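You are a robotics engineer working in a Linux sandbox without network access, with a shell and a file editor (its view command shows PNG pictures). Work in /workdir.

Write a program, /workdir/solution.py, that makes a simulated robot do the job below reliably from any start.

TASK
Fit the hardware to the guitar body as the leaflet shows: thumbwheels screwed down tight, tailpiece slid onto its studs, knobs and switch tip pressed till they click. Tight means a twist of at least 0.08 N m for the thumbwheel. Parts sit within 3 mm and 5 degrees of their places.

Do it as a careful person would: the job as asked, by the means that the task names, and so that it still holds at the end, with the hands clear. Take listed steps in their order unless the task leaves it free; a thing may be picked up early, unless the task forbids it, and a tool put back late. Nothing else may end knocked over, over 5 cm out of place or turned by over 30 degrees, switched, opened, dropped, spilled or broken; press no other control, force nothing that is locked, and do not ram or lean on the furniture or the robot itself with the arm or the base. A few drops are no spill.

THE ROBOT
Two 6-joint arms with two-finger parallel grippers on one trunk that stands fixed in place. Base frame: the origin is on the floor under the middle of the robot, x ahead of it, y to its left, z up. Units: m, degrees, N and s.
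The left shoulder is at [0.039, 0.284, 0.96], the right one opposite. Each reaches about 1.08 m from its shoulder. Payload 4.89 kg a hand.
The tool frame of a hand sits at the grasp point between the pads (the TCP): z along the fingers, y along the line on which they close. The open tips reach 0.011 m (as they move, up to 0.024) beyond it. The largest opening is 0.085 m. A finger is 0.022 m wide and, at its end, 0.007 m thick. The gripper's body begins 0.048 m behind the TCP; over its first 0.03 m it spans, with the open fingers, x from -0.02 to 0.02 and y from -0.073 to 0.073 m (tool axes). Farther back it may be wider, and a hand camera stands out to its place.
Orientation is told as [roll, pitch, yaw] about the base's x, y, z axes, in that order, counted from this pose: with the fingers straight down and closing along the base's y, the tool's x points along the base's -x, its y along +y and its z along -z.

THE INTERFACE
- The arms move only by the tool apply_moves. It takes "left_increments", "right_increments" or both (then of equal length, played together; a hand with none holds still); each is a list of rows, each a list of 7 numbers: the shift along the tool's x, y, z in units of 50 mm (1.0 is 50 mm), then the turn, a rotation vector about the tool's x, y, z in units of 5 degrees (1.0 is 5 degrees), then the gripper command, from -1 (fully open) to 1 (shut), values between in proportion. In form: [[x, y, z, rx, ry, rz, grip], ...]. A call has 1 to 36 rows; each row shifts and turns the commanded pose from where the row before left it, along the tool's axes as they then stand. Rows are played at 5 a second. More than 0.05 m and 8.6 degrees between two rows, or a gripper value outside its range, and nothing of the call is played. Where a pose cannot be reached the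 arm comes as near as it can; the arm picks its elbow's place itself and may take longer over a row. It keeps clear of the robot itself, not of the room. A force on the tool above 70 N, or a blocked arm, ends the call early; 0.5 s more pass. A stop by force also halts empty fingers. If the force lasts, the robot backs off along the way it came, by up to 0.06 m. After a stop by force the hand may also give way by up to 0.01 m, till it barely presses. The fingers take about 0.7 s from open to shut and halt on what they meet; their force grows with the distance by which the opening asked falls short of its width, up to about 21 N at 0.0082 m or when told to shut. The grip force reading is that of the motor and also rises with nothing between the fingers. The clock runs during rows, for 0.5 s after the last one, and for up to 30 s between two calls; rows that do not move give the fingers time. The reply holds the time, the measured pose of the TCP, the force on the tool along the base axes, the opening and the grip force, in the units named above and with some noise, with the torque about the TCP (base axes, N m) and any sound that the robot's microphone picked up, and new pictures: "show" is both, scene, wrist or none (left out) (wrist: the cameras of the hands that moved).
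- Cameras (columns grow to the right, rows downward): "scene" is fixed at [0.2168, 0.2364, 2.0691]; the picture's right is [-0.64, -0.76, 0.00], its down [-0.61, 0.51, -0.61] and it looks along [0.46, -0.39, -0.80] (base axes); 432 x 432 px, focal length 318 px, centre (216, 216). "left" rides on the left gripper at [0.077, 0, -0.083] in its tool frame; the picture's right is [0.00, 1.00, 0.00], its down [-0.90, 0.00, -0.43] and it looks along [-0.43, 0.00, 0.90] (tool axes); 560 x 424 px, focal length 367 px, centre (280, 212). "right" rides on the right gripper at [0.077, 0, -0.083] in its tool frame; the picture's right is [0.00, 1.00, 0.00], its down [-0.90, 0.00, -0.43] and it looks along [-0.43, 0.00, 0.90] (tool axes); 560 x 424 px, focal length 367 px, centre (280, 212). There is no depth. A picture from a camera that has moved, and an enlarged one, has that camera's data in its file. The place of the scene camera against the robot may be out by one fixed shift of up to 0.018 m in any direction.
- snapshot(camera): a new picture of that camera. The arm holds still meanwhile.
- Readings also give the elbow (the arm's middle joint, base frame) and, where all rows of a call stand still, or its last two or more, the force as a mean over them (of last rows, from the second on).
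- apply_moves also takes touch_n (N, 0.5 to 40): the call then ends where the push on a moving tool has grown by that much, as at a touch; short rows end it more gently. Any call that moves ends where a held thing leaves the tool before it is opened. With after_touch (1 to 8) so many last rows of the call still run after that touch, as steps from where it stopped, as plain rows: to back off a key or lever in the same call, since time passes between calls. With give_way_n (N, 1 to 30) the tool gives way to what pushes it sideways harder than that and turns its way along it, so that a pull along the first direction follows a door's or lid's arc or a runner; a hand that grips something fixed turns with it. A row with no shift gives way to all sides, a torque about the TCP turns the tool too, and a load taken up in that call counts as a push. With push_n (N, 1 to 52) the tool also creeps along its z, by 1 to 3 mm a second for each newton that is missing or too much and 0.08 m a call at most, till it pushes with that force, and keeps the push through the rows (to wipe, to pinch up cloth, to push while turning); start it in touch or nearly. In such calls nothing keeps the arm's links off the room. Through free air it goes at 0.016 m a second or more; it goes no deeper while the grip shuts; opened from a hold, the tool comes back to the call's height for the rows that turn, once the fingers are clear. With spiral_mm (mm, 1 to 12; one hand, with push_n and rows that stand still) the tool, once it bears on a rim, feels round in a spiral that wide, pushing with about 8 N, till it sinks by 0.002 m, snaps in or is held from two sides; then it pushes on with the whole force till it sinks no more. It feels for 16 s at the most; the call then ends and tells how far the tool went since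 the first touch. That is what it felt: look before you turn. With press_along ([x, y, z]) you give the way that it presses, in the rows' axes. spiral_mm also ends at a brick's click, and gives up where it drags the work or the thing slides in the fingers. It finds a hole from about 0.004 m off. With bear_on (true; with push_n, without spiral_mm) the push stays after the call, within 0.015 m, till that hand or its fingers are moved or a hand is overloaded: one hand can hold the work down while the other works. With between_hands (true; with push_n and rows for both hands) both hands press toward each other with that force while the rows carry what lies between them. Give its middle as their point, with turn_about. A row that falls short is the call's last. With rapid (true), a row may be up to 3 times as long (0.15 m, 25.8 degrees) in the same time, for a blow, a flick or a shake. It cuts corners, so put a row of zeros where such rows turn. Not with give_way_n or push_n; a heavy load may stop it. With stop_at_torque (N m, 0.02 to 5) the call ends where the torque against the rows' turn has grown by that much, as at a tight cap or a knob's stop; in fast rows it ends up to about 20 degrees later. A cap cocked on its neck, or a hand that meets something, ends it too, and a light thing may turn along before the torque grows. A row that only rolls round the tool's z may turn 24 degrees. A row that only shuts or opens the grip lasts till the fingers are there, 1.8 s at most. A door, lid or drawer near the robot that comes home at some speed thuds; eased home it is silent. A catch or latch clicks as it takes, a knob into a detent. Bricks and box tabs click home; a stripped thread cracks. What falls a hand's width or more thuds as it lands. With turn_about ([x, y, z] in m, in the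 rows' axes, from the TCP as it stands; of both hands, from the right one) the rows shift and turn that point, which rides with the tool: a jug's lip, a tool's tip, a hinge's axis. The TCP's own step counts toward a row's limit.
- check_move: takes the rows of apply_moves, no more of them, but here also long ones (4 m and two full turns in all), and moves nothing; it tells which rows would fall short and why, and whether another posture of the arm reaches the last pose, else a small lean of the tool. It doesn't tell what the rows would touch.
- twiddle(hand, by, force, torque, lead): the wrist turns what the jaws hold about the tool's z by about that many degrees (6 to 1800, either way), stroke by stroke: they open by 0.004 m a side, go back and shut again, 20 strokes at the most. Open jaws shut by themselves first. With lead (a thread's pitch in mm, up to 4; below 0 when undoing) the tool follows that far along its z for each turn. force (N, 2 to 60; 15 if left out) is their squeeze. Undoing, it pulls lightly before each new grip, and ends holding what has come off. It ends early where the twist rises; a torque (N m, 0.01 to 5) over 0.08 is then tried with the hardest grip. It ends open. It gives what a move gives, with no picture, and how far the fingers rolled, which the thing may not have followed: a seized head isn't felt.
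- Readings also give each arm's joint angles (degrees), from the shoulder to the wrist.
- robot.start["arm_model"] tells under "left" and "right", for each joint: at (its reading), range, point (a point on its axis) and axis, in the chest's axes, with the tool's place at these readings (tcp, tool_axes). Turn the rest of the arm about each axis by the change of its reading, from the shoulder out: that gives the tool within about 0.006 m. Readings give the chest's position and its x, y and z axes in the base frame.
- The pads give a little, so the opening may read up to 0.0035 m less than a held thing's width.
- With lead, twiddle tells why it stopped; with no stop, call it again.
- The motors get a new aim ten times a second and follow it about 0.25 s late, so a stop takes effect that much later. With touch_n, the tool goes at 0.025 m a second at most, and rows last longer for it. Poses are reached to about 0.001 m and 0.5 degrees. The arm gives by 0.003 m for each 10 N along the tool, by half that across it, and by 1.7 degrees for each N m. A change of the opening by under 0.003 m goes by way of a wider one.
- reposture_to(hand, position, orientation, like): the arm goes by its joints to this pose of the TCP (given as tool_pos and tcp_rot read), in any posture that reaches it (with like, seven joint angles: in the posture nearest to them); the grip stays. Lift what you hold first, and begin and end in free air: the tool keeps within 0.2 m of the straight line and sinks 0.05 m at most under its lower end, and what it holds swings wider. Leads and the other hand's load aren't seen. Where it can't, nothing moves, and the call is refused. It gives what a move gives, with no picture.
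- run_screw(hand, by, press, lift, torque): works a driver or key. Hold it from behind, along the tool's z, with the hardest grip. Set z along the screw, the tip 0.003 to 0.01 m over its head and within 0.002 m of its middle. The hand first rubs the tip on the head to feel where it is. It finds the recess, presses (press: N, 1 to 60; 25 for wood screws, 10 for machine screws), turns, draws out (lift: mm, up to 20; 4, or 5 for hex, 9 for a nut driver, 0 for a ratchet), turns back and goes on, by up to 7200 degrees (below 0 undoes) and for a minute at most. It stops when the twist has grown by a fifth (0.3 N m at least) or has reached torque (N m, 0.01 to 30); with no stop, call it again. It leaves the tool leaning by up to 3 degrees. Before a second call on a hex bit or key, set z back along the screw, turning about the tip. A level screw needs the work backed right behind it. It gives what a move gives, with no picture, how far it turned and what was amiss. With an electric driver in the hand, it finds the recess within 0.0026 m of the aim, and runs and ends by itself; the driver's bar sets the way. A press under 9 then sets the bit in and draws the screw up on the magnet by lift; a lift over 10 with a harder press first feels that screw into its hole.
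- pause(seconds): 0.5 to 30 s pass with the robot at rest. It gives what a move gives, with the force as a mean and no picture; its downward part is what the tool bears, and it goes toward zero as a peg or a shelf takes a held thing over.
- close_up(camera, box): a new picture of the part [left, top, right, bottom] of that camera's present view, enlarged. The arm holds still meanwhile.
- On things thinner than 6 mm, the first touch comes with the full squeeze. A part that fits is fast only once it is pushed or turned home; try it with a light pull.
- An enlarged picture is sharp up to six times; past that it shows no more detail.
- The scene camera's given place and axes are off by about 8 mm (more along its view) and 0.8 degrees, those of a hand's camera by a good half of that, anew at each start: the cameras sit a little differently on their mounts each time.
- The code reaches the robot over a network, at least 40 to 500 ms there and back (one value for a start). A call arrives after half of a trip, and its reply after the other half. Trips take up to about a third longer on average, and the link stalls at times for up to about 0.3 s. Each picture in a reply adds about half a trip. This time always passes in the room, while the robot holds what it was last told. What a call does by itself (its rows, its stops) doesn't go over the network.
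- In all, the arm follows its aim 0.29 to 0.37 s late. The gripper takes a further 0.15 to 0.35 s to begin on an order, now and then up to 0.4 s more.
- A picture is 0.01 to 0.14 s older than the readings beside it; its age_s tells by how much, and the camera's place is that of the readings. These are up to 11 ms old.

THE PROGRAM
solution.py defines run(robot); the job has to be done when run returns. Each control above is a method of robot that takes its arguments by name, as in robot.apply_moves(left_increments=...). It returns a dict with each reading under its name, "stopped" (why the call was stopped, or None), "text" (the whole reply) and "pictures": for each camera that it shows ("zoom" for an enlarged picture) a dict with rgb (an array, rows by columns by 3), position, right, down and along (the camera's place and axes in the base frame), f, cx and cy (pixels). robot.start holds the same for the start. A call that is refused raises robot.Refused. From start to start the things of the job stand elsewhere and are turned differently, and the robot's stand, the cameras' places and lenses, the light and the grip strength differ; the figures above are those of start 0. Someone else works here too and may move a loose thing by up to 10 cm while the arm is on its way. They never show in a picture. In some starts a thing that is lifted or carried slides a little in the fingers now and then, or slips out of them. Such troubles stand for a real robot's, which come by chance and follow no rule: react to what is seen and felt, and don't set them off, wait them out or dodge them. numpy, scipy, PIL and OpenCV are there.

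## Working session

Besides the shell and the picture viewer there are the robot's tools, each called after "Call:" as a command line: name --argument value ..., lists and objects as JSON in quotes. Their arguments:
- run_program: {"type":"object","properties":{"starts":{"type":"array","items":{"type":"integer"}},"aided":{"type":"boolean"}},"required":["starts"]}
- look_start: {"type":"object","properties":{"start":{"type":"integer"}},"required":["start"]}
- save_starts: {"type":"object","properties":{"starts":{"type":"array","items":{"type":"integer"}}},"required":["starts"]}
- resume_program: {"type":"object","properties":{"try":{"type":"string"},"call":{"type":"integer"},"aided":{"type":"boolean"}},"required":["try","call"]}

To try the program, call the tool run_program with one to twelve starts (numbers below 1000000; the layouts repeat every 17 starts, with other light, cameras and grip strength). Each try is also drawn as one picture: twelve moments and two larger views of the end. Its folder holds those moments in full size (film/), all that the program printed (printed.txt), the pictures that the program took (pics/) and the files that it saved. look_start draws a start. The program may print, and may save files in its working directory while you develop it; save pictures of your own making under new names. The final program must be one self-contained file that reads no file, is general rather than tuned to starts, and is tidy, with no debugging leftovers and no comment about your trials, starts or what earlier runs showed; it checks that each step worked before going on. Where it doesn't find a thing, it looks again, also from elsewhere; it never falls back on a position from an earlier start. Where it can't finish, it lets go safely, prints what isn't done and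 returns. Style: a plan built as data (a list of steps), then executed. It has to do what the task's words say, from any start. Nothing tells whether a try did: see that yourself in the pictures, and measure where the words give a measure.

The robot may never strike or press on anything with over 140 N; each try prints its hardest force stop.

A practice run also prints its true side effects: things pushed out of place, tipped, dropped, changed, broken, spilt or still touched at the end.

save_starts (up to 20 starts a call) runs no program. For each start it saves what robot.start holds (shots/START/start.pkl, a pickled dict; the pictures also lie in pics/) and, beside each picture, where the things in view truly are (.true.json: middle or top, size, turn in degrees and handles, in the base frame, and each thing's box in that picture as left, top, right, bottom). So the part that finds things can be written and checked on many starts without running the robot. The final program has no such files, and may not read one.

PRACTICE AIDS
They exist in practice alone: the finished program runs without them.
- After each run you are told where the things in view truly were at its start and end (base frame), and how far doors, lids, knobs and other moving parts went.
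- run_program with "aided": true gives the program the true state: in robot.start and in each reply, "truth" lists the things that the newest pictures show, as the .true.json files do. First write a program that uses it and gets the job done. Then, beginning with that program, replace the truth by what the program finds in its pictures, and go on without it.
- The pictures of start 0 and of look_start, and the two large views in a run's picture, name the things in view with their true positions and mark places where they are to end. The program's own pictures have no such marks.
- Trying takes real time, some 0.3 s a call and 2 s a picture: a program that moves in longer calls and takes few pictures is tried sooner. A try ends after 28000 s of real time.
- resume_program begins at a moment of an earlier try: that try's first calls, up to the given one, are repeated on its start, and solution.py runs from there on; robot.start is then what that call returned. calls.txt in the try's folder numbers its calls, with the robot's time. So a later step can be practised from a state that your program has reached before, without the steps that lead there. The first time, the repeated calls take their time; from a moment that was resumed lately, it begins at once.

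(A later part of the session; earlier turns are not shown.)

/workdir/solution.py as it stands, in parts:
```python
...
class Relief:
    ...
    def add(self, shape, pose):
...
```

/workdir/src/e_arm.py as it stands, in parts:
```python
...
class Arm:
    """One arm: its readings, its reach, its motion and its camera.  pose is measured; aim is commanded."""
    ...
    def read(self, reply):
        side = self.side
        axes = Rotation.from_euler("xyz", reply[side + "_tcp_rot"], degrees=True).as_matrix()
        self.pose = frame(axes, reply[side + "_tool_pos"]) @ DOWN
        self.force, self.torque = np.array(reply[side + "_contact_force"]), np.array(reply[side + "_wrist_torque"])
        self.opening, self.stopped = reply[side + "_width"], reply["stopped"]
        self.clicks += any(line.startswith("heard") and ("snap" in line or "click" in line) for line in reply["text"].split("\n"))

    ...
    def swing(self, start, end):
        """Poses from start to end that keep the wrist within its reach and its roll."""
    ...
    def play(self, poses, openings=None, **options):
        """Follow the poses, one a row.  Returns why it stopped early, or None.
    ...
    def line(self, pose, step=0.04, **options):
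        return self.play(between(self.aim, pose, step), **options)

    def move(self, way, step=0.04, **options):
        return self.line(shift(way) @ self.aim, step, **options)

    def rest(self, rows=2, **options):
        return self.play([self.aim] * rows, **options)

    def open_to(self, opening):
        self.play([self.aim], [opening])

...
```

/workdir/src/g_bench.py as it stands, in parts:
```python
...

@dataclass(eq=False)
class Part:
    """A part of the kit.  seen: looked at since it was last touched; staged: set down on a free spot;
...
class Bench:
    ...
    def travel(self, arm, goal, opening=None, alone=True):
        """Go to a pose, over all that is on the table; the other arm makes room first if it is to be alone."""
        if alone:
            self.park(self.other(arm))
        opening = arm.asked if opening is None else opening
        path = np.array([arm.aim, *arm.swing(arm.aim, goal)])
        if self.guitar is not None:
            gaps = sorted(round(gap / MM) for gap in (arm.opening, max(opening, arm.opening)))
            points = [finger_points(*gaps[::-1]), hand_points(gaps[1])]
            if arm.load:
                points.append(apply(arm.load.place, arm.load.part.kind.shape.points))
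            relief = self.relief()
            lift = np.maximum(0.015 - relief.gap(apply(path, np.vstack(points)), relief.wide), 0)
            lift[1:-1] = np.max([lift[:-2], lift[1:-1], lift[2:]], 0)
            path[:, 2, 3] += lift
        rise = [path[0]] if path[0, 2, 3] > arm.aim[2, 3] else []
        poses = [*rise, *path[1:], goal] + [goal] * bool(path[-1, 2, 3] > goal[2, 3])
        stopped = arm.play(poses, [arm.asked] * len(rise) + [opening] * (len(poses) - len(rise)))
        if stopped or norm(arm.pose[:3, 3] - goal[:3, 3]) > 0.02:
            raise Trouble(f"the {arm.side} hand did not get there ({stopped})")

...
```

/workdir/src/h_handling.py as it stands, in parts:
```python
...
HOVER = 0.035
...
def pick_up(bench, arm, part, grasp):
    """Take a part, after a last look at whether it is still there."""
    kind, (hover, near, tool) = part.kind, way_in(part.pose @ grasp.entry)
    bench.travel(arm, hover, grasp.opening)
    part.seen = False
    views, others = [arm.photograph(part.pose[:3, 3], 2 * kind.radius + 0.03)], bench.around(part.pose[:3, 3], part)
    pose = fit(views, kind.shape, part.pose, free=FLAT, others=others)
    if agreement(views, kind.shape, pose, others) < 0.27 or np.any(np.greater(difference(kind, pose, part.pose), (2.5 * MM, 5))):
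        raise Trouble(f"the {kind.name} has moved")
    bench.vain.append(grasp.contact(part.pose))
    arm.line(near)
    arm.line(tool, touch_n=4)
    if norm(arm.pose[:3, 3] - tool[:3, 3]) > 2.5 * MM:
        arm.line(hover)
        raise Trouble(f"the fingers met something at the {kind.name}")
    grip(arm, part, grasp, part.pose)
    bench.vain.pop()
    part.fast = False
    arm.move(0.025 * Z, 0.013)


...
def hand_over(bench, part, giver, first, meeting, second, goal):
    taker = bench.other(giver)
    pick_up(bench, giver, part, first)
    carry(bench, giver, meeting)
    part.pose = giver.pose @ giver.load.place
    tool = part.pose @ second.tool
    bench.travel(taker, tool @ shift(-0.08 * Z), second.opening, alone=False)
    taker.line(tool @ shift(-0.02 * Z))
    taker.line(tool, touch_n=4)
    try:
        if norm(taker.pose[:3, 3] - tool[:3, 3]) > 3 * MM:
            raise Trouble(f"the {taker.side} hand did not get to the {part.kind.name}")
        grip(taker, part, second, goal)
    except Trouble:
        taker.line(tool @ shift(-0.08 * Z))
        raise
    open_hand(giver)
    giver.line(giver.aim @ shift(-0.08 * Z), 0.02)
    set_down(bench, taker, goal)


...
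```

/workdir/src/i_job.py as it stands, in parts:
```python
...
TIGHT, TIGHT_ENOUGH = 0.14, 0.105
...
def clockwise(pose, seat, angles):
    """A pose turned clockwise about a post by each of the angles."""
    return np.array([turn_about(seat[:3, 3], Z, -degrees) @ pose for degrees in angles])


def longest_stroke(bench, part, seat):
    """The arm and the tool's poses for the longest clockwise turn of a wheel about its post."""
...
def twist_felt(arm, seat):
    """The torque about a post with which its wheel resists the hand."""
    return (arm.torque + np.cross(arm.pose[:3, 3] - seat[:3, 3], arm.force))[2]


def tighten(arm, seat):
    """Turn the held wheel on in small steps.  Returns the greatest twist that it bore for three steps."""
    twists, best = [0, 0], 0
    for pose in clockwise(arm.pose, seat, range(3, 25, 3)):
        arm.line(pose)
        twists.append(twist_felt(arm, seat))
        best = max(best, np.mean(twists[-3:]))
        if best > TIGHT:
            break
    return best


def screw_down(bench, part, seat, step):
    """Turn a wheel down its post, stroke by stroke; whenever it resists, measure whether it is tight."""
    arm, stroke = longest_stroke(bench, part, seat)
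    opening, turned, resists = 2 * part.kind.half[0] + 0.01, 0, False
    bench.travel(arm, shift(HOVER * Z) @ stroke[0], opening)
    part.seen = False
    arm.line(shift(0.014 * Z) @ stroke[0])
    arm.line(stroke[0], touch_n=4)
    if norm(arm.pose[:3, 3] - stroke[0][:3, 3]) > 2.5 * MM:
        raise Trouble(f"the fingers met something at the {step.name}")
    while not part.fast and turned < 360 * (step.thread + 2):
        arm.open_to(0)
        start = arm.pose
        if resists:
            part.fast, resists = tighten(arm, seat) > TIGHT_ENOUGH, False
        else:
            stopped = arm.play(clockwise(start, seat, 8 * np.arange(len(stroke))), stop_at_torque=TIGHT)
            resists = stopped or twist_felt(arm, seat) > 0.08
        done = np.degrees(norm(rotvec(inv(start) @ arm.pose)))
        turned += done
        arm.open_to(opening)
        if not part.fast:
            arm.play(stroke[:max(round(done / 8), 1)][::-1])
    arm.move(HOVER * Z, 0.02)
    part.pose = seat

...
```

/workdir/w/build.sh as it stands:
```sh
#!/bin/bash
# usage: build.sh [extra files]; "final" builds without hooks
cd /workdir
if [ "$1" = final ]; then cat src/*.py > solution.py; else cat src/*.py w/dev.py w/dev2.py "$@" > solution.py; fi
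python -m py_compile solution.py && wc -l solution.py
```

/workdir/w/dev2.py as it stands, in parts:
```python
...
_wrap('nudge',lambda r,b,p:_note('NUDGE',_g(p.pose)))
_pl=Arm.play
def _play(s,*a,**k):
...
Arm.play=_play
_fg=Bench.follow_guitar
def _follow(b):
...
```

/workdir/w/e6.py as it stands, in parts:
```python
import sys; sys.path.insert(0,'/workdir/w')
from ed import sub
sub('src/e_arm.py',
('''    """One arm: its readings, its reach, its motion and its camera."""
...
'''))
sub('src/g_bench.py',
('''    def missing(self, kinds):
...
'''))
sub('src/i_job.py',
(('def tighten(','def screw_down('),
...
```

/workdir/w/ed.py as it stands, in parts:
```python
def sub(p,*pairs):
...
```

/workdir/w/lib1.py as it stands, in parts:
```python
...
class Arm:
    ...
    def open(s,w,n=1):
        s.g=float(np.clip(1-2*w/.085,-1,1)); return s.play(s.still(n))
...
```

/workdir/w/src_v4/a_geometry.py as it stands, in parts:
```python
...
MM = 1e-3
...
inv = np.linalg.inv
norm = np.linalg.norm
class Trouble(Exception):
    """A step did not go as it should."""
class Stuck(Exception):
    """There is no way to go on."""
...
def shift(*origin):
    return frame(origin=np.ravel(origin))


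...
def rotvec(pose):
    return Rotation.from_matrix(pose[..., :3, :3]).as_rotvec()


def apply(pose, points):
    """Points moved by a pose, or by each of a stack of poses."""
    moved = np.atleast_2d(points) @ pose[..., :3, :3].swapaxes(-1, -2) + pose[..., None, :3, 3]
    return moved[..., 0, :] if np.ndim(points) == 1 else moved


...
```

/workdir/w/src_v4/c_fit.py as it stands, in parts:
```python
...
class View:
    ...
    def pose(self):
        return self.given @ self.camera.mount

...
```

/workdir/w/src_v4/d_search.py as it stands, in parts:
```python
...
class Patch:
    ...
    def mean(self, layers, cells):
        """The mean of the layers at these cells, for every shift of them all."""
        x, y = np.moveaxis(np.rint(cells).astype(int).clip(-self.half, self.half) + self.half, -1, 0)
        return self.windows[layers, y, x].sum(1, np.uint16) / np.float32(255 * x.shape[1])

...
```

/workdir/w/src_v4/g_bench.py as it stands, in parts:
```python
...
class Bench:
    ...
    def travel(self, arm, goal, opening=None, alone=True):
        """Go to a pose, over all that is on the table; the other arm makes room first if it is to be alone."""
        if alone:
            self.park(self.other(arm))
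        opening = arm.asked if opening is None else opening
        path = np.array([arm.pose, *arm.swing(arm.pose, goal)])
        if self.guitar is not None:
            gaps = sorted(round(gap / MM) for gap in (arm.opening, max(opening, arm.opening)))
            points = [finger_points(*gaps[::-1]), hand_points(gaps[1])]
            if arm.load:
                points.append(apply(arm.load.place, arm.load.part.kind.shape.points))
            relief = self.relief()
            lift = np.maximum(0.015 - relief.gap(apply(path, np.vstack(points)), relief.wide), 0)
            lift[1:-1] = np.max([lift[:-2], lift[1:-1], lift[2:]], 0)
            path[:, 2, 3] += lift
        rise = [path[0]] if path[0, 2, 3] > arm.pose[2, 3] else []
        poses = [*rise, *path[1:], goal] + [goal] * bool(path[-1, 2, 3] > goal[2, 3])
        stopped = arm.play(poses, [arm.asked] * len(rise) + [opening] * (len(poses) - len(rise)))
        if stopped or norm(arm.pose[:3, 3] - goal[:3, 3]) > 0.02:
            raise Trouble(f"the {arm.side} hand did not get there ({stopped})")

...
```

```bash
cd /workdir; cat > w/fs.py <<'EOF'
import sys,glob,re,numpy as np
for f in sorted(glob.glob('/workdir/runs/%s*/spy.txt'%sys.argv[1])):
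    out={}; step=None; tight={}
    for l in open(f):
        if '=====' in l: step=l.split('===== ')[1].strip()
        if l.startswith('#') and 'screw_down' in l.split()[2] and ' w2' in l:
            m=re.search(r' F\[(.*?)\]',l); F=np.array(m[1].split(','),float); out.setdefault(step,[]).append(np.hypot(*F[:2]))
        m=re.search(r'>>   tighten (\S+)$',l)
        if m: tight.setdefault(step,[]).append(m[1])
    fo=[l.split('FOLLOW')[1].strip() for l in open(f) if 'FOLLOW' in l]
    print(f.split('/')[3],{k[:4]:'n%d med %.1f max %.1f %s'%(len(v),np.median(v),max(v),','.join(tight.get(k,[]))) for k,v in out.items()})
    if len(sys.argv)>2: print('   ',[ (np.array(re.findall(r'\[(.*?)\]',x)[0].split(),float)[:2].tolist(),float(re.findall(r'\[(.*?)\]',x)[1].split()[2])) for x in fo][:8])
EOF
python w/fs.py 020; python w/fs.py 021 1; grep "agreement follow" runs/021_start55/spy.txt | cut -c1-100
```

```text
020_start54 {'near': 'n16 med 1.2 max 3.8 0.170', 'far ': 'n19 med 2.0 max 4.5 0.183'}
020_start55 {'near': 'n16 med 3.1 max 5.7 0.196', 'far ': 'n20 med 3.4 max 6.2 0.194'}
020_start56 {'near': 'n19 med 1.3 max 5.3 0.193', 'far ': 'n18 med 1.6 max 3.4 0.190'}
020_start57 {'near': 'n16 med 2.4 max 5.0 0.187', 'far ': 'n15 med 2.0 max 4.3 0.200'}
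020_start59 {'near': 'n17 med 9.6 max 15.8 0.145', 'far ': 'n16 med 5.4 max 10.0 0.218'}
020_start60 {'near': 'n15 med 0.7 max 6.2 0.187', 'far ': 'n17 med 1.0 max 5.0 0.150'}
020_start61 {'near': 'n14 med 5.6 max 12.8 0.157', 'far ': 'n53 med 6.5 max 20.5 0.013,0.007,0.025,0.194'}
020_start64 {'near': 'n15 med 0.9 max 5.4 0.193', 'far ': 'n16 med 2.5 max 5.3 0.227'}
020_start65 {'near': 'n33 med 1.0 max 5.3 0.090,0.181', 'far ': 'n25 med 1.5 max 5.0 0.153'}
020_start66 {'near': 'n16 med 1.4 max 4.4 0.183', 'far ': 'n20 med 3.7 max 7.0 0.176'}
020_start67 {'near': 'n16 med 3.3 max 8.2 0.187', 'far ': 'n19 med 2.4 max 5.8 0.147'}
021_start55 {'near': 'n28 med 3.0 max 9.0 0.162', 'far ': 'n72 med 4.3 max 12.8 0.070,0.045,0.037,0.185'}
    [([-0.1, -0.2], 0.0), ([0.2, -0.6], -0.0), ([0.0, -0.1], 0.0), ([0.0, 0.4], -0.0), ([1.1, -2.4], 1.5)]
021_start59 {'near': 'n38 med 2.1 max 5.7 0.033,0.158'}
    [([-0.3, -0.0], 0.1), ([0.0, 0.0], -0.0), ([-0.0, -0.3], 0.0), ([-0.1, 0.2], 0.0), ([0.1, 0.1], 0.0), ([-0.0, -0.1], 0.0), ([0.0, -0.1], 0.0), ([0.3, 0.2], 0.1)]
021_start61 {'near': 'n38 med 3.9 max 7.7 0.038,0.173', 'far ': 'n70 med 3.9 max 12.0 0.017,0.049,0.023,0.159'}
    [([-0.6, 0.6], 0.1), ([0.1, -0.2], -0.1), ([-0.0, -0.3], 0.0), ([-0.2, 0.1], 0.0), ([0.1, 0.0], 0.1), ([-0.0, 0.5], 0.1), ([0.2, -0.6], -0.2), ([0.2, -0.0], -0.0)]
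021_start66 {'near': 'n28 med 3.2 max 7.0 0.183', 'far ': 'n51 med 4.2 max 14.2 0.022,0.162'}
    [([-0.3, 0.3], 0.1), ([-1.1, -0.8], 0.2)]
    >>   agreement follow_guitar 0.45 [-0.1 -0.2  0. ] r[0. 0. 0.] tilt0
    >>   agreement follow_guitar 0.45 [ 0.2 -0.6  0. ] r[ 0.  0. -0.] tilt0
    >>   agreement follow_guitar 0.44 [ 0.  -0.1  0. ] r[0. 0. 0.] tilt0
    >>   agreement follow_guitar 0.45 [0.  0.4 0. ] r[ 0.  0. -0.] tilt0
    >>   agreement follow_guitar 0.43 [ 1.1 -2.4  0. ] r[0.  0.  1.5] tilt0
```

```bash
cd /workdir; python - <<'EOF'
import re,numpy as np
for l in open('runs/021_start55/spy.txt'):
    if 'FOLLOW' in l or 'REVIEW' in l and 'True' in l: print(l.strip()[:120])
    m=re.search(r' F\[(.*?)\]',l)
    if m and l.startswith('#'):
        F=np.array(m[1].split(','),float)
        if np.hypot(*F[:2])>9: print(l[:170].strip())
EOF
grep "REVIEW" runs/021_start55/spy.txt | tail -32 | cut -c1-100 | awk 'NR%2==0'
```

```text
>> FOLLOW [-0.1 -0.2  0. ] r[0. 0. 0.]
>> REVIEW thumbwheel [-109.6  -37.     7.9] r[ 0.  -0.  -3.2] tilt0 fast True
>> FOLLOW [ 0.2 -0.6  0. ] r[ 0.  0. -0.]
>> FOLLOW [ 0.  -0.1  0. ] r[0. 0. 0.]
>> FOLLOW [0.  0.4 0. ] r[ 0.  0. -0.]
#367 1006.5 screw_down<advance<advance l n16 [921.7  22.  823.6] [-1.0, -31.7, -83.1] F[-12.6, 2.3, 1.8] T[0.02, 0.19, -0.04] w20.2 {'stop_at_torque': 0.14} |
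#370 1013.6 open_to<screw_down<advance l n1 [918.1  14.2 824.1] [0.2, -31.7, 36.2] F[-7.6, 6.6, 1.3] T[0.03, 0.01, 0.05] w20.2  |
#394 1082.3 open_to<screw_down<advance l n1 [918.9  11.4 828.7] [1.0, -31.9, 35.6] F[-7.6, 6.6, 0.4] T[0.09, 0.1, 0.03] w20.5  |
#398 1095.1 open_to<screw_down<advance l n1 [919.4  11.8 829.5] [0.9, -32.0, 35.4] F[-5.5, 7.8, 0.7] T[0.14, 0.16, 0.06] w20.2  |
#410 1125.4 open_to<screw_down<advance l n1 [916.4  10.  826.6] [-0.9, -31.9, 36.5] F[5.7, -10.7, 1.1] T[-0.3, -0.13, -0.01] w20.6  |
#421 1139.7 open_to<screw_down<advance l n1 [917.3  11.2 824.8] [-0.3, -31.9, 36.0] F[5.3, -8.4, -0.7] T[-0.1, -0.06, -0.05] w20.6  |
#422 1143.8 screw_down<advance<advance l n16 [916.3  20.3 824.6] [-0.7, -32.5, -83.4] F[-7.7, -9.1, -0.4] T[-0.21, 0.09, 0.0] w20.6 {'stop_at_torque': 0.14} |
#425 1151.6 open_to<screw_down<advance l n1 [915.5  16.1 826.4] [0.6, -32.0, 35.7] F[-8.8, 8.5, 2.3] T[0.16, 0.18, 0.02] w20.2  |
#426 1156.0 screw_down<advance<advance l n16 [920.4  21.5 826.5] [-0.1, -32.0, -83.6] F[-10.0, -1.9, -2.4] T[-0.13, 0.33, -0.01] w20.2 {'stop_at_torque': 0.14} |
#429 1163.3 open_to<screw_down<advance l n1 [915.7  16.  826.6] [0.5, -31.8, 36.0] F[-7.2, 8.4, 1.9] T[0.15, 0.16, 0.09] w20.2  |
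#486 1290.1 screw_down<advance<advance l n11 [916.2  15.7 823.6] [0.5, -32.3, 36.0] F[-0.8, 9.1, -0.2] T[0.17, 0.01, -0.05] w32.2  |
#487 1291.8 open_to<screw_down<advance l n1 [915.3  16.3 824.5] [0.8, -32.4, 35.9] F[-4.9, 9.8, 1.0] T[0.24, 0.12, -0.11] w20.2  |
>> FOLLOW [ 1.1 -2.4  0. ] r[0.  0.  1.5]
>> REVIEW thumbwheel [-110.    37.6    7.3] r[-0.   0.  -2.8] tilt0 fast True
>> REVIEW switch tip [67.5 91.5 16.1] r[ -0.   -0.  -48.5] tilt0 fast True
>> REVIEW knob [-126.3 -104.6   12.4] r[ -0.    0.  149.9] tilt0 fast True
>> REVIEW knob [-191.6  -98.    12.9] r[ -0.    0.  103.4] tilt0 fast True
    >> REVIEW thumbwheel [-109.8   36.7   13.8] r[ -0.    0.  164.4] tilt0 fast False
    >> REVIEW thumbwheel [-110.    37.4   13.8] r[ -0.    0.  164.5] tilt0 fast False
    >> REVIEW thumbwheel [-110.    37.6    7.3] r[-0.   0.  -2.8] tilt0 fast True
    >> REVIEW tailpiece [ 211.5 -236.2  -46.4] r[ 79.1  70.2 -72.2] tilt96 fast False
    >> REVIEW tailpiece [   2.5 -168.4  -34.5] r[ 0.  -0.  90.9] tilt0 fast False
    >> REVIEW tailpiece [   2.5 -168.4  -34.5] r[ 0.  -0.  90.8] tilt0 fast False
    >> REVIEW tailpiece [   2.6 -168.5  -34.5] r[ 0.  -0.  90.9] tilt0 fast False
    >> REVIEW tailpiece [   2.6 -168.4  -34.5] r[ 0.  -0.  90.9] tilt0 fast False
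    >> REVIEW tailpiece [-159.5   -0.4    8.6] r[-0. -0.  0.] tilt0 fast False
    >> REVIEW pickup [-313.4 -189.8  -29. ] r[  0.   -0.  115.6] tilt0 fast False
    >> REVIEW pickup [-47.3   0.2  -1. ] r[  0.    0.  179.9] tilt0 fast False
    >> REVIEW pickup [48.1  0.8 -1. ] r[-0.   0.   0.1] tilt0 fast False
    >> REVIEW switch tip [ 305.7 -236.9  -47. ] r[ 0.   0.  87.5] tilt0 fast False
    >> REVIEW switch tip [67.5 91.5 16.1] r[ -0.   -0.  -48.5] tilt0 fast True
    >> REVIEW knob [  -0.1 -168.7  -32.4] r[-0.   0.  25.7] tilt0 fast False
    >> REVIEW knob [-191.6  -98.    12.9] r[ -0.    0.  103.4] tilt0 fast True
```

```bash
cd /workdir; cp w/src_v4/e_arm.py w/src_v4/h_handling.py src/; cat > w/e7.py <<'EOF'
import sys; sys.path.insert(0,'/workdir/w')
from ed import sub
sub('src/g_bench.py',("np.array([arm.aim, *arm.swing(arm.aim, goal)])","np.array([arm.pose, *arm.swing(arm.pose, goal)])"),("path[0, 2, 3] > arm.aim[2, 3]","path[0, 2, 3] > arm.pose[2, 3]"))
sub('src/e_arm.py',
('''    def rest(self, rows=2''','''    def feel_to(self, pose):
        """Go to a pose, stopping at a touch.  Returns whether the hand got there."""
        stopped = self.line(pose, touch_n=4)
        error = (pose - self.pose)[:3, 3]
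        if not stopped and norm(error) > 1.8 * MM:
            self.move(0.6 * error, touch_n=4)
        return norm((pose - self.pose)[:3, 3]) < 2.5 * MM

    def rest(self, rows=2'''))
sub('src/h_handling.py',
('''    arm.line(tool, touch_n=4)
    if norm(arm.pose[:3, 3] - tool[:3, 3]) > 2.5 * MM:
''','''    if not arm.feel_to(tool):
'''),
('''    taker.line(tool, touch_n=4)
    try:
        if norm(taker.pose[:3, 3] - tool[:3, 3]) > 3 * MM:
''','''    try:
        if not taker.feel_to(tool):
'''))
sub('src/i_job.py',
(('def tighten(','@dataclass\nclass Step'),
'''def tighten(arm, seat):
    """Turn the held wheel on in small steps.  Returns the greatest twist that it bore for three steps."""
    twists, best = [0, 0], 0
    while best < TIGHT and len(twists) < 10:
        arm.play(clockwise(arm.pose, seat, [3]))
        twists.append(twist_felt(arm, seat))
        best = max(best, np.mean(twists[-3:]))
    return best


def screw_down(bench, part, seat, step):
    """Turn a wheel down its post, stroke by stroke; whenever it resists, measure whether it is tight."""
    arm, stroke = longest_stroke(bench, part, seat)
    opening, turned, resists = 2 * part.kind.half[0] + 0.01, 0, False
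    bench.travel(arm, shift(HOVER * Z) @ stroke[0], opening)
    part.seen = False
    arm.line(shift(0.014 * Z) @ stroke[0])
    if not arm.feel_to(stroke[0]):
        raise Trouble(f"the fingers met something at the {step.name}")
    while not part.fast and turned < 360 * (step.thread + 2):
        centred = arm.pose @ shift(apply(inv(arm.pose), seat[:3, 3]) * Y)
        if resists:
            arm.play([centred] * 2, [opening, 0])
            part.fast, resists = tighten(arm, seat) > TIGHT_ENOUGH, False
        else:
            poses = [centred, *clockwise(centred, seat, 8 * np.arange(len(stroke)))]
            resists = arm.play(poses, [opening] + [0] * len(stroke), stop_at_torque=TIGHT) or twist_felt(arm, seat) > 0.08
        done = np.degrees(norm(rotvec(inv(centred) @ arm.pose)))
        turned += done
        arm.open_to(opening)
        if not part.fast:
            arm.play(stroke[:max(round(done / 8), 1)][::-1])
    arm.move(HOVER * Z, 0.02)
    part.pose = seat


'''))
EOF
python w/e7.py
python - <<'EOF'
s=open('/workdir/w/dev2.py').read()
a=s.index('_pl=Arm.play'); b=s.index('_fg=Bench')
open('/workdir/w/dev2.py','w').write(s[:a]+s[b:])
EOF
cat > w/x3.py <<'EOF'
_wt=work_through
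def work_through(b,steps):
    _wt(b,steps[:3]); raise Stuck('test ends')
EOF
w/build.sh w/x3.py; diff -r src w/src_v4 | grep -c '^[<>]'
```

```text
1965 solution.py
66
```

Call:
run_program --starts '[59,61,55,66]'

```text
start 59: the program ran to its end; ended at 952 s after 313 calls; force stops 0; side effects: none; picture: runs/022_start59/film.png
truly, at the start (base frame, m): cream pickup middle [0.795, 0.264, 0.767], turned 80.0 degrees; black pickup middle [0.621, 0.19, 0.767], turned 159.0 degrees; silver pickup middle [0.695, 0.458, 0.753], turned -1.0 degrees; saddle bridge middle [0.905, -0.331, 0.761], turned 29.0 degrees; tailpiece middle [0.765, -0.408, 0.757], turned 177.0 degrees; thumbwheel middle [0.655, -0.255, 0.765], turned -90.0 degrees; thumbwheel middle [0.655, -0.325, 0.765], turned -90.0 degrees; dome knob middle [0.599, -0.031, 0.749], turned 66.0 degrees; dome knob middle [0.689, -0.367, 0.763], turned -70.0 degrees; switch tip middle [0.647, -0.401, 0.749], turned -99.0 degrees; guitar body middle [0.835, 0.015, 0.786], turned -90.0 degrees
truly, at the end (base frame, m): silver pickup middle [0.695, 0.458, 0.753], turned -1.0 degrees; saddle bridge middle [0.836, 0.068, 0.814], turned 90.0 degrees; tailpiece middle [0.765, -0.41, 0.756], turned 177.0 degrees; thumbwheel middle [0.798, 0.068, 0.804], turned -14.0 degrees; thumbwheel middle [0.872, 0.068, 0.804], turned 1.0 degrees; dome knob middle [0.689, -0.367, 0.763], turned -70.0 degrees; switch tip middle [0.647, -0.401, 0.749], turned -99.0 degrees
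truly, parts that move: white gift box right side turns from 90 (shut) to 0 (open) degrees: -0 at the start, -0 to -0 on the way, -0 at the end; white gift box right back ear turns from 90 (shut) to 0 (open) degrees: 0 at the start, 0 to 0 on the way, 0 at the end; white gift box right lid wing turns from 90 (shut) to 0 (open) degrees: 0 at the start, 0 to 0 on the way, 0 at the end
test ends
Not done: near thumbwheel, far thumbwheel, bridge, tailpiece, silver pickup, black pickup, cream pickup, switch tip, first knob, second knob
real 1555 cpu 101 sim 952.2 pics 87

start 61: the program ran to its end; ended at 1223 s after 415 calls; force stops 0; side effects: none; picture: runs/022_start61/film.png
truly, at the start (base frame, m): cream pickup middle [0.755, 0.254, 0.767], turned -84.0 degrees; black pickup middle [0.649, 0.116, 0.753], turned -174.0 degrees; silver pickup middle [0.781, 0.327, 0.767], turned -54.0 degrees; saddle bridge middle [0.916, -0.383, 0.766], turned -124.0 degrees; tailpiece middle [0.648, -0.341, 0.747], turned -8.0 degrees; thumbwheel middle [0.705, -0.305, 0.765], turned -90.0 degrees; thumbwheel middle [0.705, -0.375, 0.765], turned -90.0 degrees; dome knob middle [0.97, -0.292, 0.763], turned -91.0 degrees; dome knob middle [0.919, -0.286, 0.763], turned -85.0 degrees; switch tip middle [0.629, -0.219, 0.749], turned 143.0 degrees
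truly, at the end (base frame, m): cream pickup middle [0.755, 0.254, 0.767], turned -84.0 degrees; black pickup middle [0.649, 0.116, 0.753], turned -174.0 degrees; silver pickup middle [0.781, 0.327, 0.767], turned -54.0 degrees; saddle bridge middle [0.884, 0.018, 0.814], turned -90.0 degrees; tailpiece middle [0.648, -0.341, 0.747], turned -8.0 degrees; thumbwheel middle [0.847, 0.018, 0.804], turned -31.0 degrees; thumbwheel middle [0.921, 0.018, 0.804], turned -15.0 degrees; dome knob middle [0.919, -0.286, 0.763], turned -85.0 degrees; switch tip middle [0.629, -0.219, 0.749], turned 143.0 degrees
test ends
Not done: near thumbwheel, far thumbwheel, bridge, tailpiece, silver pickup, black pickup, cream pickup, switch tip, first knob, second knob
real 2357 cpu 194 sim 1223.3 pics 124

start 55: the program ran to its end; ended at 1153 s after 387 calls; force stops 0; side effects: none; picture: runs/022_start55/film.png
truly, at the start (base frame, m): cream pickup middle [0.807, 0.26, 0.767], turned 87.0 degrees; black pickup middle [0.782, 0.374, 0.753], turned 92.0 degrees; silver pickup middle [0.685, 0.216, 0.767], turned -153.0 degrees; saddle bridge middle [0.809, -0.323, 0.761], turned 52.0 degrees; tailpiece middle [0.651, -0.31, 0.749], turned -20.0 degrees; thumbwheel middle [0.705, -0.305, 0.765], turned -90.0 degrees; thumbwheel middle [0.705, -0.375, 0.765], turned -90.0 degrees; dome knob middle [0.676, -0.21, 0.763], turned 6.0 degrees; dome knob middle [0.959, -0.395, 0.763], turned -105.0 degrees; switch tip middle [0.652, -0.404, 0.749], turned 131.0 degrees
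truly, at the end (base frame, m): cream pickup middle [0.807, 0.26, 0.767], turned 87.0 degrees; black pickup middle [0.782, 0.374, 0.753], turned 92.0 degrees; silver pickup middle [0.685, 0.216, 0.767], turned -153.0 degrees; saddle bridge middle [0.885, 0.018, 0.814], turned 90.0 degrees; tailpiece middle [0.651, -0.31, 0.749], turned -20.0 degrees; thumbwheel middle [0.848, 0.018, 0.804], turned -31.0 degrees; thumbwheel middle [0.922, 0.018, 0.804], turned -16.0 degrees; dome knob middle [0.676, -0.21, 0.763], turned 6.0 degrees; dome knob middle [0.959, -0.395, 0.763], turned -105.0 degrees; switch tip middle [0.652, -0.404, 0.749], turned 131.0 degrees
test ends
Not done: near thumbwheel, far thumbwheel, bridge, tailpiece, silver pickup, black pickup, cream pickup, switch tip, first knob, second knob
real 2020 cpu 175 sim 1152.8 pics 111

start 66: the program ran to its end; ended at 1065 s after 379 calls; force stops 0; side effects: none; picture: runs/022_start66/film.png
truly, at the start (base frame, m): cream pickup middle [0.832, 0.277, 0.767], turned 58.0 degrees; black pickup middle [0.673, 0.315, 0.764], turned -164.0 degrees; silver pickup middle [0.654, 0.088, 0.762], turned 154.0 degrees; saddle bridge middle [0.939, -0.399, 0.764], turned 93.0 degrees; tailpiece middle [0.803, -0.474, 0.761], turned -76.0 degrees; thumbwheel middle [0.705, -0.355, 0.765], turned -90.0 degrees; thumbwheel middle [0.705, -0.425, 0.765], turned -90.0 degrees; dome knob middle [0.691, -0.122, 0.763], turned -112.0 degrees; dome knob middle [0.819, -0.412, 0.763], turned -74.0 degrees; switch tip middle [0.656, -0.506, 0.749], turned -19.0 degrees
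truly, at the end (base frame, m): cream pickup middle [0.832, 0.277, 0.767], turned 58.0 degrees; black pickup middle [0.673, 0.317, 0.764], turned -165.0 degrees; silver pickup middle [0.653, 0.088, 0.762], turned 156.0 degrees; saddle bridge middle [0.885, -0.032, 0.814], turned 90.0 degrees; tailpiece middle [0.803, -0.474, 0.761], turned -76.0 degrees; thumbwheel middle [0.848, -0.032, 0.804], turned -30.0 degrees; thumbwheel middle [0.922, -0.032, 0.804], turned -15.0 degrees; dome knob middle [0.691, -0.122, 0.763], turned -112.0 degrees; dome knob middle [0.819, -0.412, 0.763], turned -74.0 degrees; switch tip middle [0.656, -0.506, 0.749], turned -19.0 degrees
test ends
Not done: near thumbwheel, far thumbwheel, bridge, tailpiece, silver pickup, black pickup, cream pickup, switch tip, first knob, second knob
real 1917 cpu 105 sim 1065.2 pics 109
```

```bash
cd /workdir; w/build.sh; python w/fs.py 022 1
```

```text
1962 solution.py
022_start55 {'near': 'n15 med 3.2 max 5.5 0.187', 'far ': 'n22 med 3.0 max 6.7 0.169'}
    [([-0.1, 0.1], 0.1), ([-0.3, -0.8], -0.0)]
022_start59 {'near': 'n16 med 2.7 max 7.8 0.170', 'far ': 'n16 med 3.0 max 11.5 0.217'}
    [([-0.2, -0.1], 0.1), ([0.1, 0.1], -0.0)]
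022_start61 {'near': 'n16 med 3.3 max 6.4 0.170', 'far ': 'n22 med 3.4 max 7.1 0.158'}
    [([0.1, 0.1], 0.0), ([-0.1, -0.4], 0.1)]
022_start66 {'near': 'n15 med 3.2 max 6.5 0.153', 'far ': 'n20 med 3.3 max 7.4 0.164'}
    [([-0.1, 0.2], 0.0), ([0.1, -0.4], -0.1)]
```

```bash
cd /workdir; ls runs | tail -5; wc -l solution.py; uptime; nproc; ps aux --sort=-%cpu | head -5 | cut -c1-160
```

```text
021_start66
022_start55
022_start59
022_start61
022_start66
1962 solution.py
 10:14:00 up 16:45,  0 users,  load average: 0.00, 0.01, 0.04
2
USER       PID %CPU %MEM    VSZ   RSS TTY      STAT START   TIME COMMAND
root      1674  0.3  0.0      0     0 ?        I    Dec22   3:45 [kdamond.0]
root         1  0.3  0.3  66524 13724 ?        S<Ll Dec22   3:19 /process_api --firecracker-init --addr 0.0.0.0:2024 --max-ws-buffer-size 32768 --block-local-co
root        43  0.0  0.0      0     0 ?        SN   Dec22   0:24 [khugepaged]
```

```bash
cd /workdir; cat src/d_search.py
```

```text
# ------------------------------------------------------------------ search

def plan_view(view, image, plane, shape, cell):
    """The image as it falls on a plane, in cells along the plane's x (rows) and y (columns)."""
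    lens = np.array([[view.focal, 0, view.centre[0]], [0, view.focal, view.centre[1]], [0, 0, 1]])
    to_picture = lens @ (inv(view.pose) @ plane)[:3, [1, 0, 3]] * [cell, cell, 1]
    return cv2.warpPerspective(image, to_picture, shape[::-1], flags=cv2.INTER_LINEAR | cv2.WARP_INVERSE_MAP)


def find_guitar(views, height):
    """The pose at which the body's outline best covers the orange in the views, and how well it does."""
    cell, plane, size = 0.005, shift(0.1, -1.0, height), (300, 400)
    orange, seen = np.zeros(size, np.float32), np.zeros(size, np.float32)
    for view in views:
        red, green, blue = np.moveaxis(view.log, -1, 0)
        vote = np.where((red - green > 0.55) & (red - blue > 0.7), 1, -0.5).astype(np.float32)
        orange += plan_view(view, vote * view.free, plane, size, cell)
        seen += plan_view(view, view.free.astype(np.float32), plane, size, cell)
    found = []
    for yaw in range(0, 360, 2):
        inside = np.zeros((125, 125), np.float32)
        for solid in BODY.solids:
            cells = np.rint(apply(turn(Z, yaw), solid)[:, 1::-1] / cell).astype(np.int32) + 62
            cv2.fillConvexPoly(inside, cv2.convexHull(cells), 1)
        pattern = 2 * inside - cv2.dilate(inside, np.ones((11, 11)))
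        match = cv2.filter2D(orange / np.maximum(seen, 1), -1, pattern / inside.sum(), borderType=cv2.BORDER_CONSTANT)
        _, score, _, (column, row) = cv2.minMaxLoc(match)
        found.append((score, plane @ shift(row * cell, column * cell, 0) @ turn(Z, yaw)))
    return max(found, key=lambda candidate: candidate[0])[::-1]


def edge_layers(tensor, count):
    """How clearly there is an edge along each of so many directions of a picture."""
    xx, xy, yy = cv2.split(tensor)
    for k in range(count):
        a, b = float(-np.sin(k * np.pi / count)), float(np.cos(k * np.pi / count))
        energy = np.maximum(xx * (a * a) + xy * (2 * a * b) + yy * (b * b), 0)
        yield np.maximum(energy - 4 * (xx + yy - energy), 0) / (energy + 0.04 ** 2)


def busyness(tensor):
    energy = tensor[..., 0] + tensor[..., 2]
    return energy / (energy + 0.06 ** 2)


def unexplained(view, relief, width):
    """The picture's free pixels, less the known parts and a band along each edge of the table, the board and the guitar."""
    free, guitar = view.free.astype(np.float32), relief.guitar
    band = width * view.focal / (view.eye[2] - guitar[2, 3] + 0.04)
    for shape in (TABLE, BOARD, BODY, FITTINGS):
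        i = shape.visible(apply(inv(guitar), view.eye))
        ends = [shape.points[i] + end * MM * shape.tangents[i] * shape.length[i, None] for end in (-0.5, 0.5)]
        lines = view.project(apply(guitar, np.stack(ends, 1))).clip(-1e4, 1e4).astype(np.int32)
        cv2.polylines(free, list(lines), False, 0, int(band * (2 if shape is BODY else 1)))
    for part in relief.parts:
        outline = view.outline(apply(part.pose, part.kind.shape.corners))
        cv2.polylines(cv2.fillConvexPoly(free, outline, 0), [outline], True, 0, int(band))
    return free


def novelty(views, earlier, relief, places):
    """How much shows at each place that the known things do not explain: edges,
    or, given earlier views from the same viewpoints, a change of colour."""
    total, seen, coarse = 0.1, 0.5, apply(inv(relief.guitar), places[1::3, 1::3])
    for view, old in zip_longest(views, earlier):
        pixels = view.project(places)
        hidden = BODY.hides(coarse.reshape(-1, 3), apply(inv(relief.guitar), view.eye)).reshape(coarse.shape[:2])
        free = view.sample(unexplained(view, relief, (3 if old else 7) * MM), pixels) * np.kron(~hidden, np.ones((3, 3)))
        if old:
            free *= old.sample(old.free, old.project(places))
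            change = view.sample(view.log, pixels) - old.sample(old.log, old.project(places))
            change = norm(change - np.median(change[free > 0], 0), axis=-1)
            signal = change ** 2 / (change ** 2 + 0.3 ** 2)
        else:
            signal = view.sample(busyness(view.tensor), pixels)
        total, seen = total + signal * free, seen + free
    return np.minimum(total / seen / 0.6, 1)


def sites(views, earlier, relief, lost, empty):
    """Where the views show a long or a small thing that is not known yet.

    Returns two lists of poses, the likeliest first; a long thing lies along its pose's y.
    A thing is likelier near the point where one was lost; while none was, it is unlikely on the guitar.
    It is less likely at the points that were found empty."""
    guitar, cell, size = relief.guitar, 2 * MM, (609, 234)
    places = apply(guitar @ shift(-0.66, TABLE_FRONT * MM - 0.036, 0), np.dstack([*np.indices(size), np.zeros(size)]) * cell)
    places[..., 2] = cv2.medianBlur(relief.height[relief.cells(places)], 5) + 0.01
    if lost is None:
        likely = -0.25 * (relief.loose[relief.cells(places)] > guitar[2, 3] - MM)
    else:
        likely = 0.2 / (1 + (norm(places - lost, axis=-1) / 0.15) ** 2)
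    for point in empty:
        likely -= 0.12 * (norm((places - point)[..., :2], axis=-1) < 0.02)
    busy = novelty(views, earlier, relief, places)
    busy[:, :19] = busy[:, -13:] = 0.1
    busy = cv2.morphologyEx(busy, cv2.MORPH_CLOSE, cv2.getStructuringElement(cv2.MORPH_ELLIPSE, (11, 11)))
    x, y = np.mgrid[-34:35, -34:35] * cell / MM
    found = []
    for outlines in (list(product([(42, 15, 6), (44, 5, 5)], range(0, 180, 6))), [((0, 0, 12), 0), ((0, 0, 8), 0)]):
        scores = []
        for (length, width, radius), yaw in outlines:
            c, s = np.cos(np.radians(yaw)), np.sin(np.radians(yaw))
            reach = np.hypot(np.maximum(np.abs(c * x + s * y) - width, 0), np.maximum(np.abs(c * y - s * x) - length, 0)) - radius
            inside, outside = reach < 0, (reach > 4) & (reach < 13)
            scores.append(cv2.filter2D(busy, -1, inside / inside.sum() - outside / outside.sum(), borderType=cv2.BORDER_CONSTANT))
        best, which = np.max(scores, 0) + likely, np.argmax(scores, 0)
        peaks = np.argwhere((best == cv2.dilate(best, np.ones((13, 13)))) & (best > 0.36))
        found.append([shift(places[peak]) @ frame(guitar[:3, :3]) @ turn(Z, outlines[which[peak]][1])
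                      for peak in sorted(map(tuple, peaks), key=lambda peak: -best[peak])])
    return found


class Patch:
    """The edges by direction, and the plain places, round a point of a view, in cells of a given size."""

    DIRECTIONS, REACH = 12, 14

    def __init__(self, view, free, centre, radius, cell):
        self.view, self.middle, self.half = view, view.project(centre), int(1.25 * radius / cell) + 8
        self.scale = cell * view.focal / apply(inv(view.pose), centre)[2]
        steps = np.arange(-self.half - self.REACH, self.half + self.REACH + 1)
        pixels = np.dstack(np.meshgrid(steps, steps)) * self.scale + self.middle
        tensor = structure(view.sample(cv2.GaussianBlur(view.log, (0, 0), 0.5 * self.scale), pixels))
        layers = np.array([*edge_layers(tensor, self.DIRECTIONS), 1 - busyness(tensor)])
        hidden = cv2.erode(view.sample(free, pixels), np.ones((3, 3))) < 1
        layers[:-1, hidden], layers[-1, hidden] = 0.3, 0.7
        self.windows = sliding_window_view((layers * 255).astype(np.uint8), (2 * self.REACH + 1,) * 2, (1, 2))

    def cells(self, points):
        return (self.view.project(points) - self.middle) / self.scale

    def mean(self, layers, cells):
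        """The mean of the layers at these cells, for every shift of them all."""
        x, y = np.moveaxis(np.rint(cells).astype(int).clip(-self.half, self.half) + self.half, -1, 0)
        return self.windows[layers, y, x].sum(1, np.uint16) / np.float32(255 * x.shape[1])

    def scores(self, shape, poses, shifts):
        """How well a shape matches at each of some similar poses, moved by each of the shifts."""
        i = shape.visible(apply(inv(poses[0]), self.view.eye))
        weights = np.cumsum(shape.length[i] * shape.salience[i])
        shown = weights[-1] / (shape.length @ shape.salience)
        i = i[np.searchsorted(weights, (np.arange(100) + 0.5) / 100 * weights[-1])]
        cells = self.cells(apply(poses, shape.points[i]))
        x, y = (self.cells(apply(poses[0], shape.points[i] + MM * shape.tangents[i])) - cells[0]).T
        edges = self.mean(np.rint(np.arctan2(y, x) / np.pi * self.DIRECTIONS).astype(int) % self.DIRECTIONS, cells)
        corners = self.cells(apply(poses, shape.corners))
        hull = corners[:, cv2.convexHull(np.float32(corners[0]), returnPoints=False)[:, 0]]
        sides = np.roll(hull, -1, 1) - hull
        lengths = np.r_[0, np.cumsum(norm(sides[0], axis=1))]
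        place = np.interp(np.arange(40) / 40 * lengths[-1], lengths, np.arange(len(lengths)))
        k = place.astype(int)
        outside = hull[:, k] + (place - k)[:, None] * sides[:, k] + 3.5 * unit(sides[:, k, ::-1] * [1, -1])
        score = (edges - 0.25) * shown + 0.3 * self.mean(-1, outside)
        moved = self.cells(poses[0, :3, 3] + shifts) - self.cells(poses[0, :3, 3])
        x, y = np.rint(moved).astype(int).clip(-self.REACH, self.REACH).T + self.REACH
        return score[:, y, x]


def postures(kind, site, step):
    """Groups of similar poses in which a part may lie at a site; step is the angle between those of a group."""
    if kind.round:
        lying = [turn(Z, yaw) @ turn(Y, 90) for yaw in range(0, 360, 20)]
        return [np.array([shift(site[:3, 3]) @ posture]) for posture in (frame(), turn(Y, 180), *lying)]
    leans = np.array([turn(Z, yaw * step) @ turn(X, pitch * 2 * step) for yaw, pitch in product((0, -1, 1, -2, 2), repeat=2)])
    return [site @ leans @ turn(Z, end) @ turn(Y, roll)
            for end in (0, 180)[:3 - len(kind.yaws)] for roll in range(0, 360, 5 * step)]


def rough_poses(views, kind, site, relief):
    """Poses near which a part may rest within 2 cm of a site: from a coarse search, then a fine one."""
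    masks = [unexplained(view, relief, 3 * MM) for view in views]
    underside = kind.shape.points[np.linspace(0, len(kind.shape.points) - 1, 60).astype(int)]
    best = []
    for cell, step in ((1.5 * MM, 6), (MM, 3)):
        patches = [Patch(view, free, site[:3, 3], kind.radius, cell) for view, free in zip(views, masks)]
        across, heights = lattice(*[np.arange(-8, 9)] * 2, [0]) * 1.4 * cell, np.arange(-6, 7) * 1.6 * cell
        shifts = (across[:, None] + heights[:, None] * Z).reshape(-1, 3)
        found = []
        for poses in postures(kind, site, step):
            score = sum(patch.scores(kind.shape, poses, shifts) for patch in patches) / len(patches)
            gap = relief.gap(apply(poses, underside)[:, None] + across[:, None], relief.inner)[..., None] + heights
            score -= np.maximum(-8 * (gap + cell), 2 * (gap - 3 * cell)).clip(0, 0.1).reshape(score.shape)
            i, j = np.unravel_index(score.argmax(), score.shape)
            found.append((score[i, j], shift(shifts[j]) @ poses[i]))
        found = [pose for _, pose in sorted(found, key=lambda candidate: -candidate[0])]
        best += found[:4]
        length = found[0][:3, 1]
        side = unit(np.cross(length, Z + 1e-3 * X))
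        site = frame(np.c_[side, length, np.cross(side, length)], found[0][:3, 3])
    return best


def difference(kind, first, second):
    """How far apart two poses of a part are, in metres and in degrees."""
    if kind.round:
        tilt = angle(first[:3, 2], second[:3, 2])
        turned = min(tilt, 180 - tilt) if kind is WHEEL else tilt
    else:
        turned = min(np.degrees(norm(rotvec(inv(first) @ second @ turn(Z, yaw)))) for yaw in kind.yaws)
    return norm(first[:3, 3] - second[:3, 3]), turned


def look_alikes(kind):
    """The changes of pose after which a part looks much the same."""
    if kind.round:
        return [turn(axis, degrees) for axis, degrees in ((Y, 180), (Y, 90), (Y, -90), (X, 90), (X, -90))]
    rolls = [turn(Z, end) @ turn(Y, roll) for end in (0, 180)[:3 - len(kind.yaws)] for roll in (0, 90, 180, 270)]
    slips = [shift(way * sign * MM) for way in (10 * Y, 3 * X, 3 * Z) for sign in (1, -1)]
    return rolls[1:] + slips + [turn(Y, 14), turn(Y, -14)]


def best_pose(views, kind, guesses, others):
    """Fit the guesses and what looks like the best of them.  Returns the best pose,
    its evidence, and the share by which the best pose of another sort falls short of that."""
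    def weigh(poses):
        fitted = [fit(views, kind.shape, pose, (2, 1.2, 0.7, 0.4), others=others) for pose in poses]
        return [(evidence(views, kind.shape, pose, others), pose) for pose in fitted]

    found, last = weigh(guesses), None
    for _ in range(4):
        weight, pose = max(found, key=lambda candidate: candidate[0])
        if last is not None and np.all(np.less(difference(kind, pose, last), (1.5 * MM, 8))):
            break
        found, last = found + weigh(pose @ change for change in look_alikes(kind)), pose
    rival = max([w for w, other in found if difference(kind, pose, other)[1] > 40], default=0)
    if kind is WHEEL and pose[2, 2] < 0:
        pose = pose @ turn(Y, 180)
    return pose, weight, 1 - rival / max(weight, 1)


def upper_face(kind, pose):
    """The direction, in a part's frame, of the face that is most nearly upward."""
    up = pose[2, :3]
    if kind.round and abs(up[2]) < 0.7:
        return unit(up * [1, 1, 0])
    axis = np.abs(up).argmax()
    return np.eye(3)[axis] * np.sign(up[axis])


def settled(views, kind, pose, relief, others):
    """The pose set level, and onto what is under it, as far as the views allow."""
    up = pose[:3, :3] @ upper_face(kind, pose)
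    level = turn_about(pose[:3, 3], np.cross(up, Z), angle(up, Z)) @ pose
    level = fit(views, kind.shape, level, (1, 0.5, 0.3), LEVEL, others=others)
    gap = relief.gap(apply(level, kind.shape.points), relief.inner)
    trials = [level]
    if abs(gap) < 2.5 * MM:
        trials.insert(0, fit(views, kind.shape, shift(-gap * Z) @ level, (1, 0.5, 0.3), FLAT, others=others))
    enough = 0.88 * evidence(views, kind.shape, pose, others)
    return next((trial for trial in trials if evidence(views, kind.shape, trial, others) > enough), pose)


def colours(views, kind, pose):
    """The colours (logarithms of red, green and blue) of a part's sides and top, one for each face in each view."""
    found = []
    for view, (axis, side) in product(views, ((0, 1), (0, -1), (1, 1), (1, -1), (2, 1))):
        points = lattice(*[np.linspace(-0.6, 0.6, 5)] * 3)
        points[:, axis] = side
        points = apply(pose, points * kind.half * 0.9)
        if side * pose[:3, axis] @ unit(view.eye - points.mean(0)) > 0.25 and view.shows(points).all():
            found.append(np.median(view.sample(view.log, view.project(points)[None])[0], 0) - view.camera.tint)
    return np.reshape(found, (-1, 3))
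```

```bash
cd /workdir; ls runs/022_start59; sed -n '200,204p' runs/022_start59/calls.txt | cut -c1-300; w/build.sh final; python -m pyflakes solution.py 2>&1 | head; awk 'length>120{c++} length>130{print FILENAME": "FNR": "length} END{print c" lines >120"}' src/*.py; python - <<'EOF'
import ast,re
s=open('/workdir/solution.py').read(); t=ast.parse(s)
names=set()
for n in ast.walk(t):
    if isinstance(n,(ast.FunctionDef,ast.ClassDef)): names.add(n.name)
    if isinstance(n,(ast.Import,ast.ImportFrom)): names|={a.asname or a.name for a in n.names}
    if isinstance(n,ast.Name) and isinstance(n.ctx,ast.Store): names.add(n.id)
    if isinstance(n,ast.Attribute) and isinstance(n.ctx,ast.Store): names.add(n.attr)
print([n for n in names if len(re.findall(r'\b'+n+r'\b',s))<2])
# unused locals
for f in ast.walk(t):
    if isinstance(f,ast.FunctionDef):
        st={n.id for n in ast.walk(f) if isinstance(n,ast.Name) and isinstance(n.ctx,ast.Store)}|{a.arg for a in f.args.args}
        ld={n.id for n in ast.walk(f) if isinstance(n,ast.Name) and isinstance(n.ctx,ast.Load)}
        if st-ld-{'_'}: print(f.name,st-ld-{'_'})
EOF
```

```text
calls.txt
film
film.png
pics
pics.pkl
printed.txt
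solution.py
spy.txt
200 602.8 s apply_moves
201 607.0 s apply_moves
202 607.3 s snapshot
203 612.0 s apply_moves
204 616.0 s apply_moves
1876 solution.py
python3.13: No module named pyflakes
src/g_bench.py: 252: 134
src/i_job.py: 242: 137
25 lines >120
['run']
press_home {'step'}
push_home {'step'}
sample {'self'}
review {'margin'}
```

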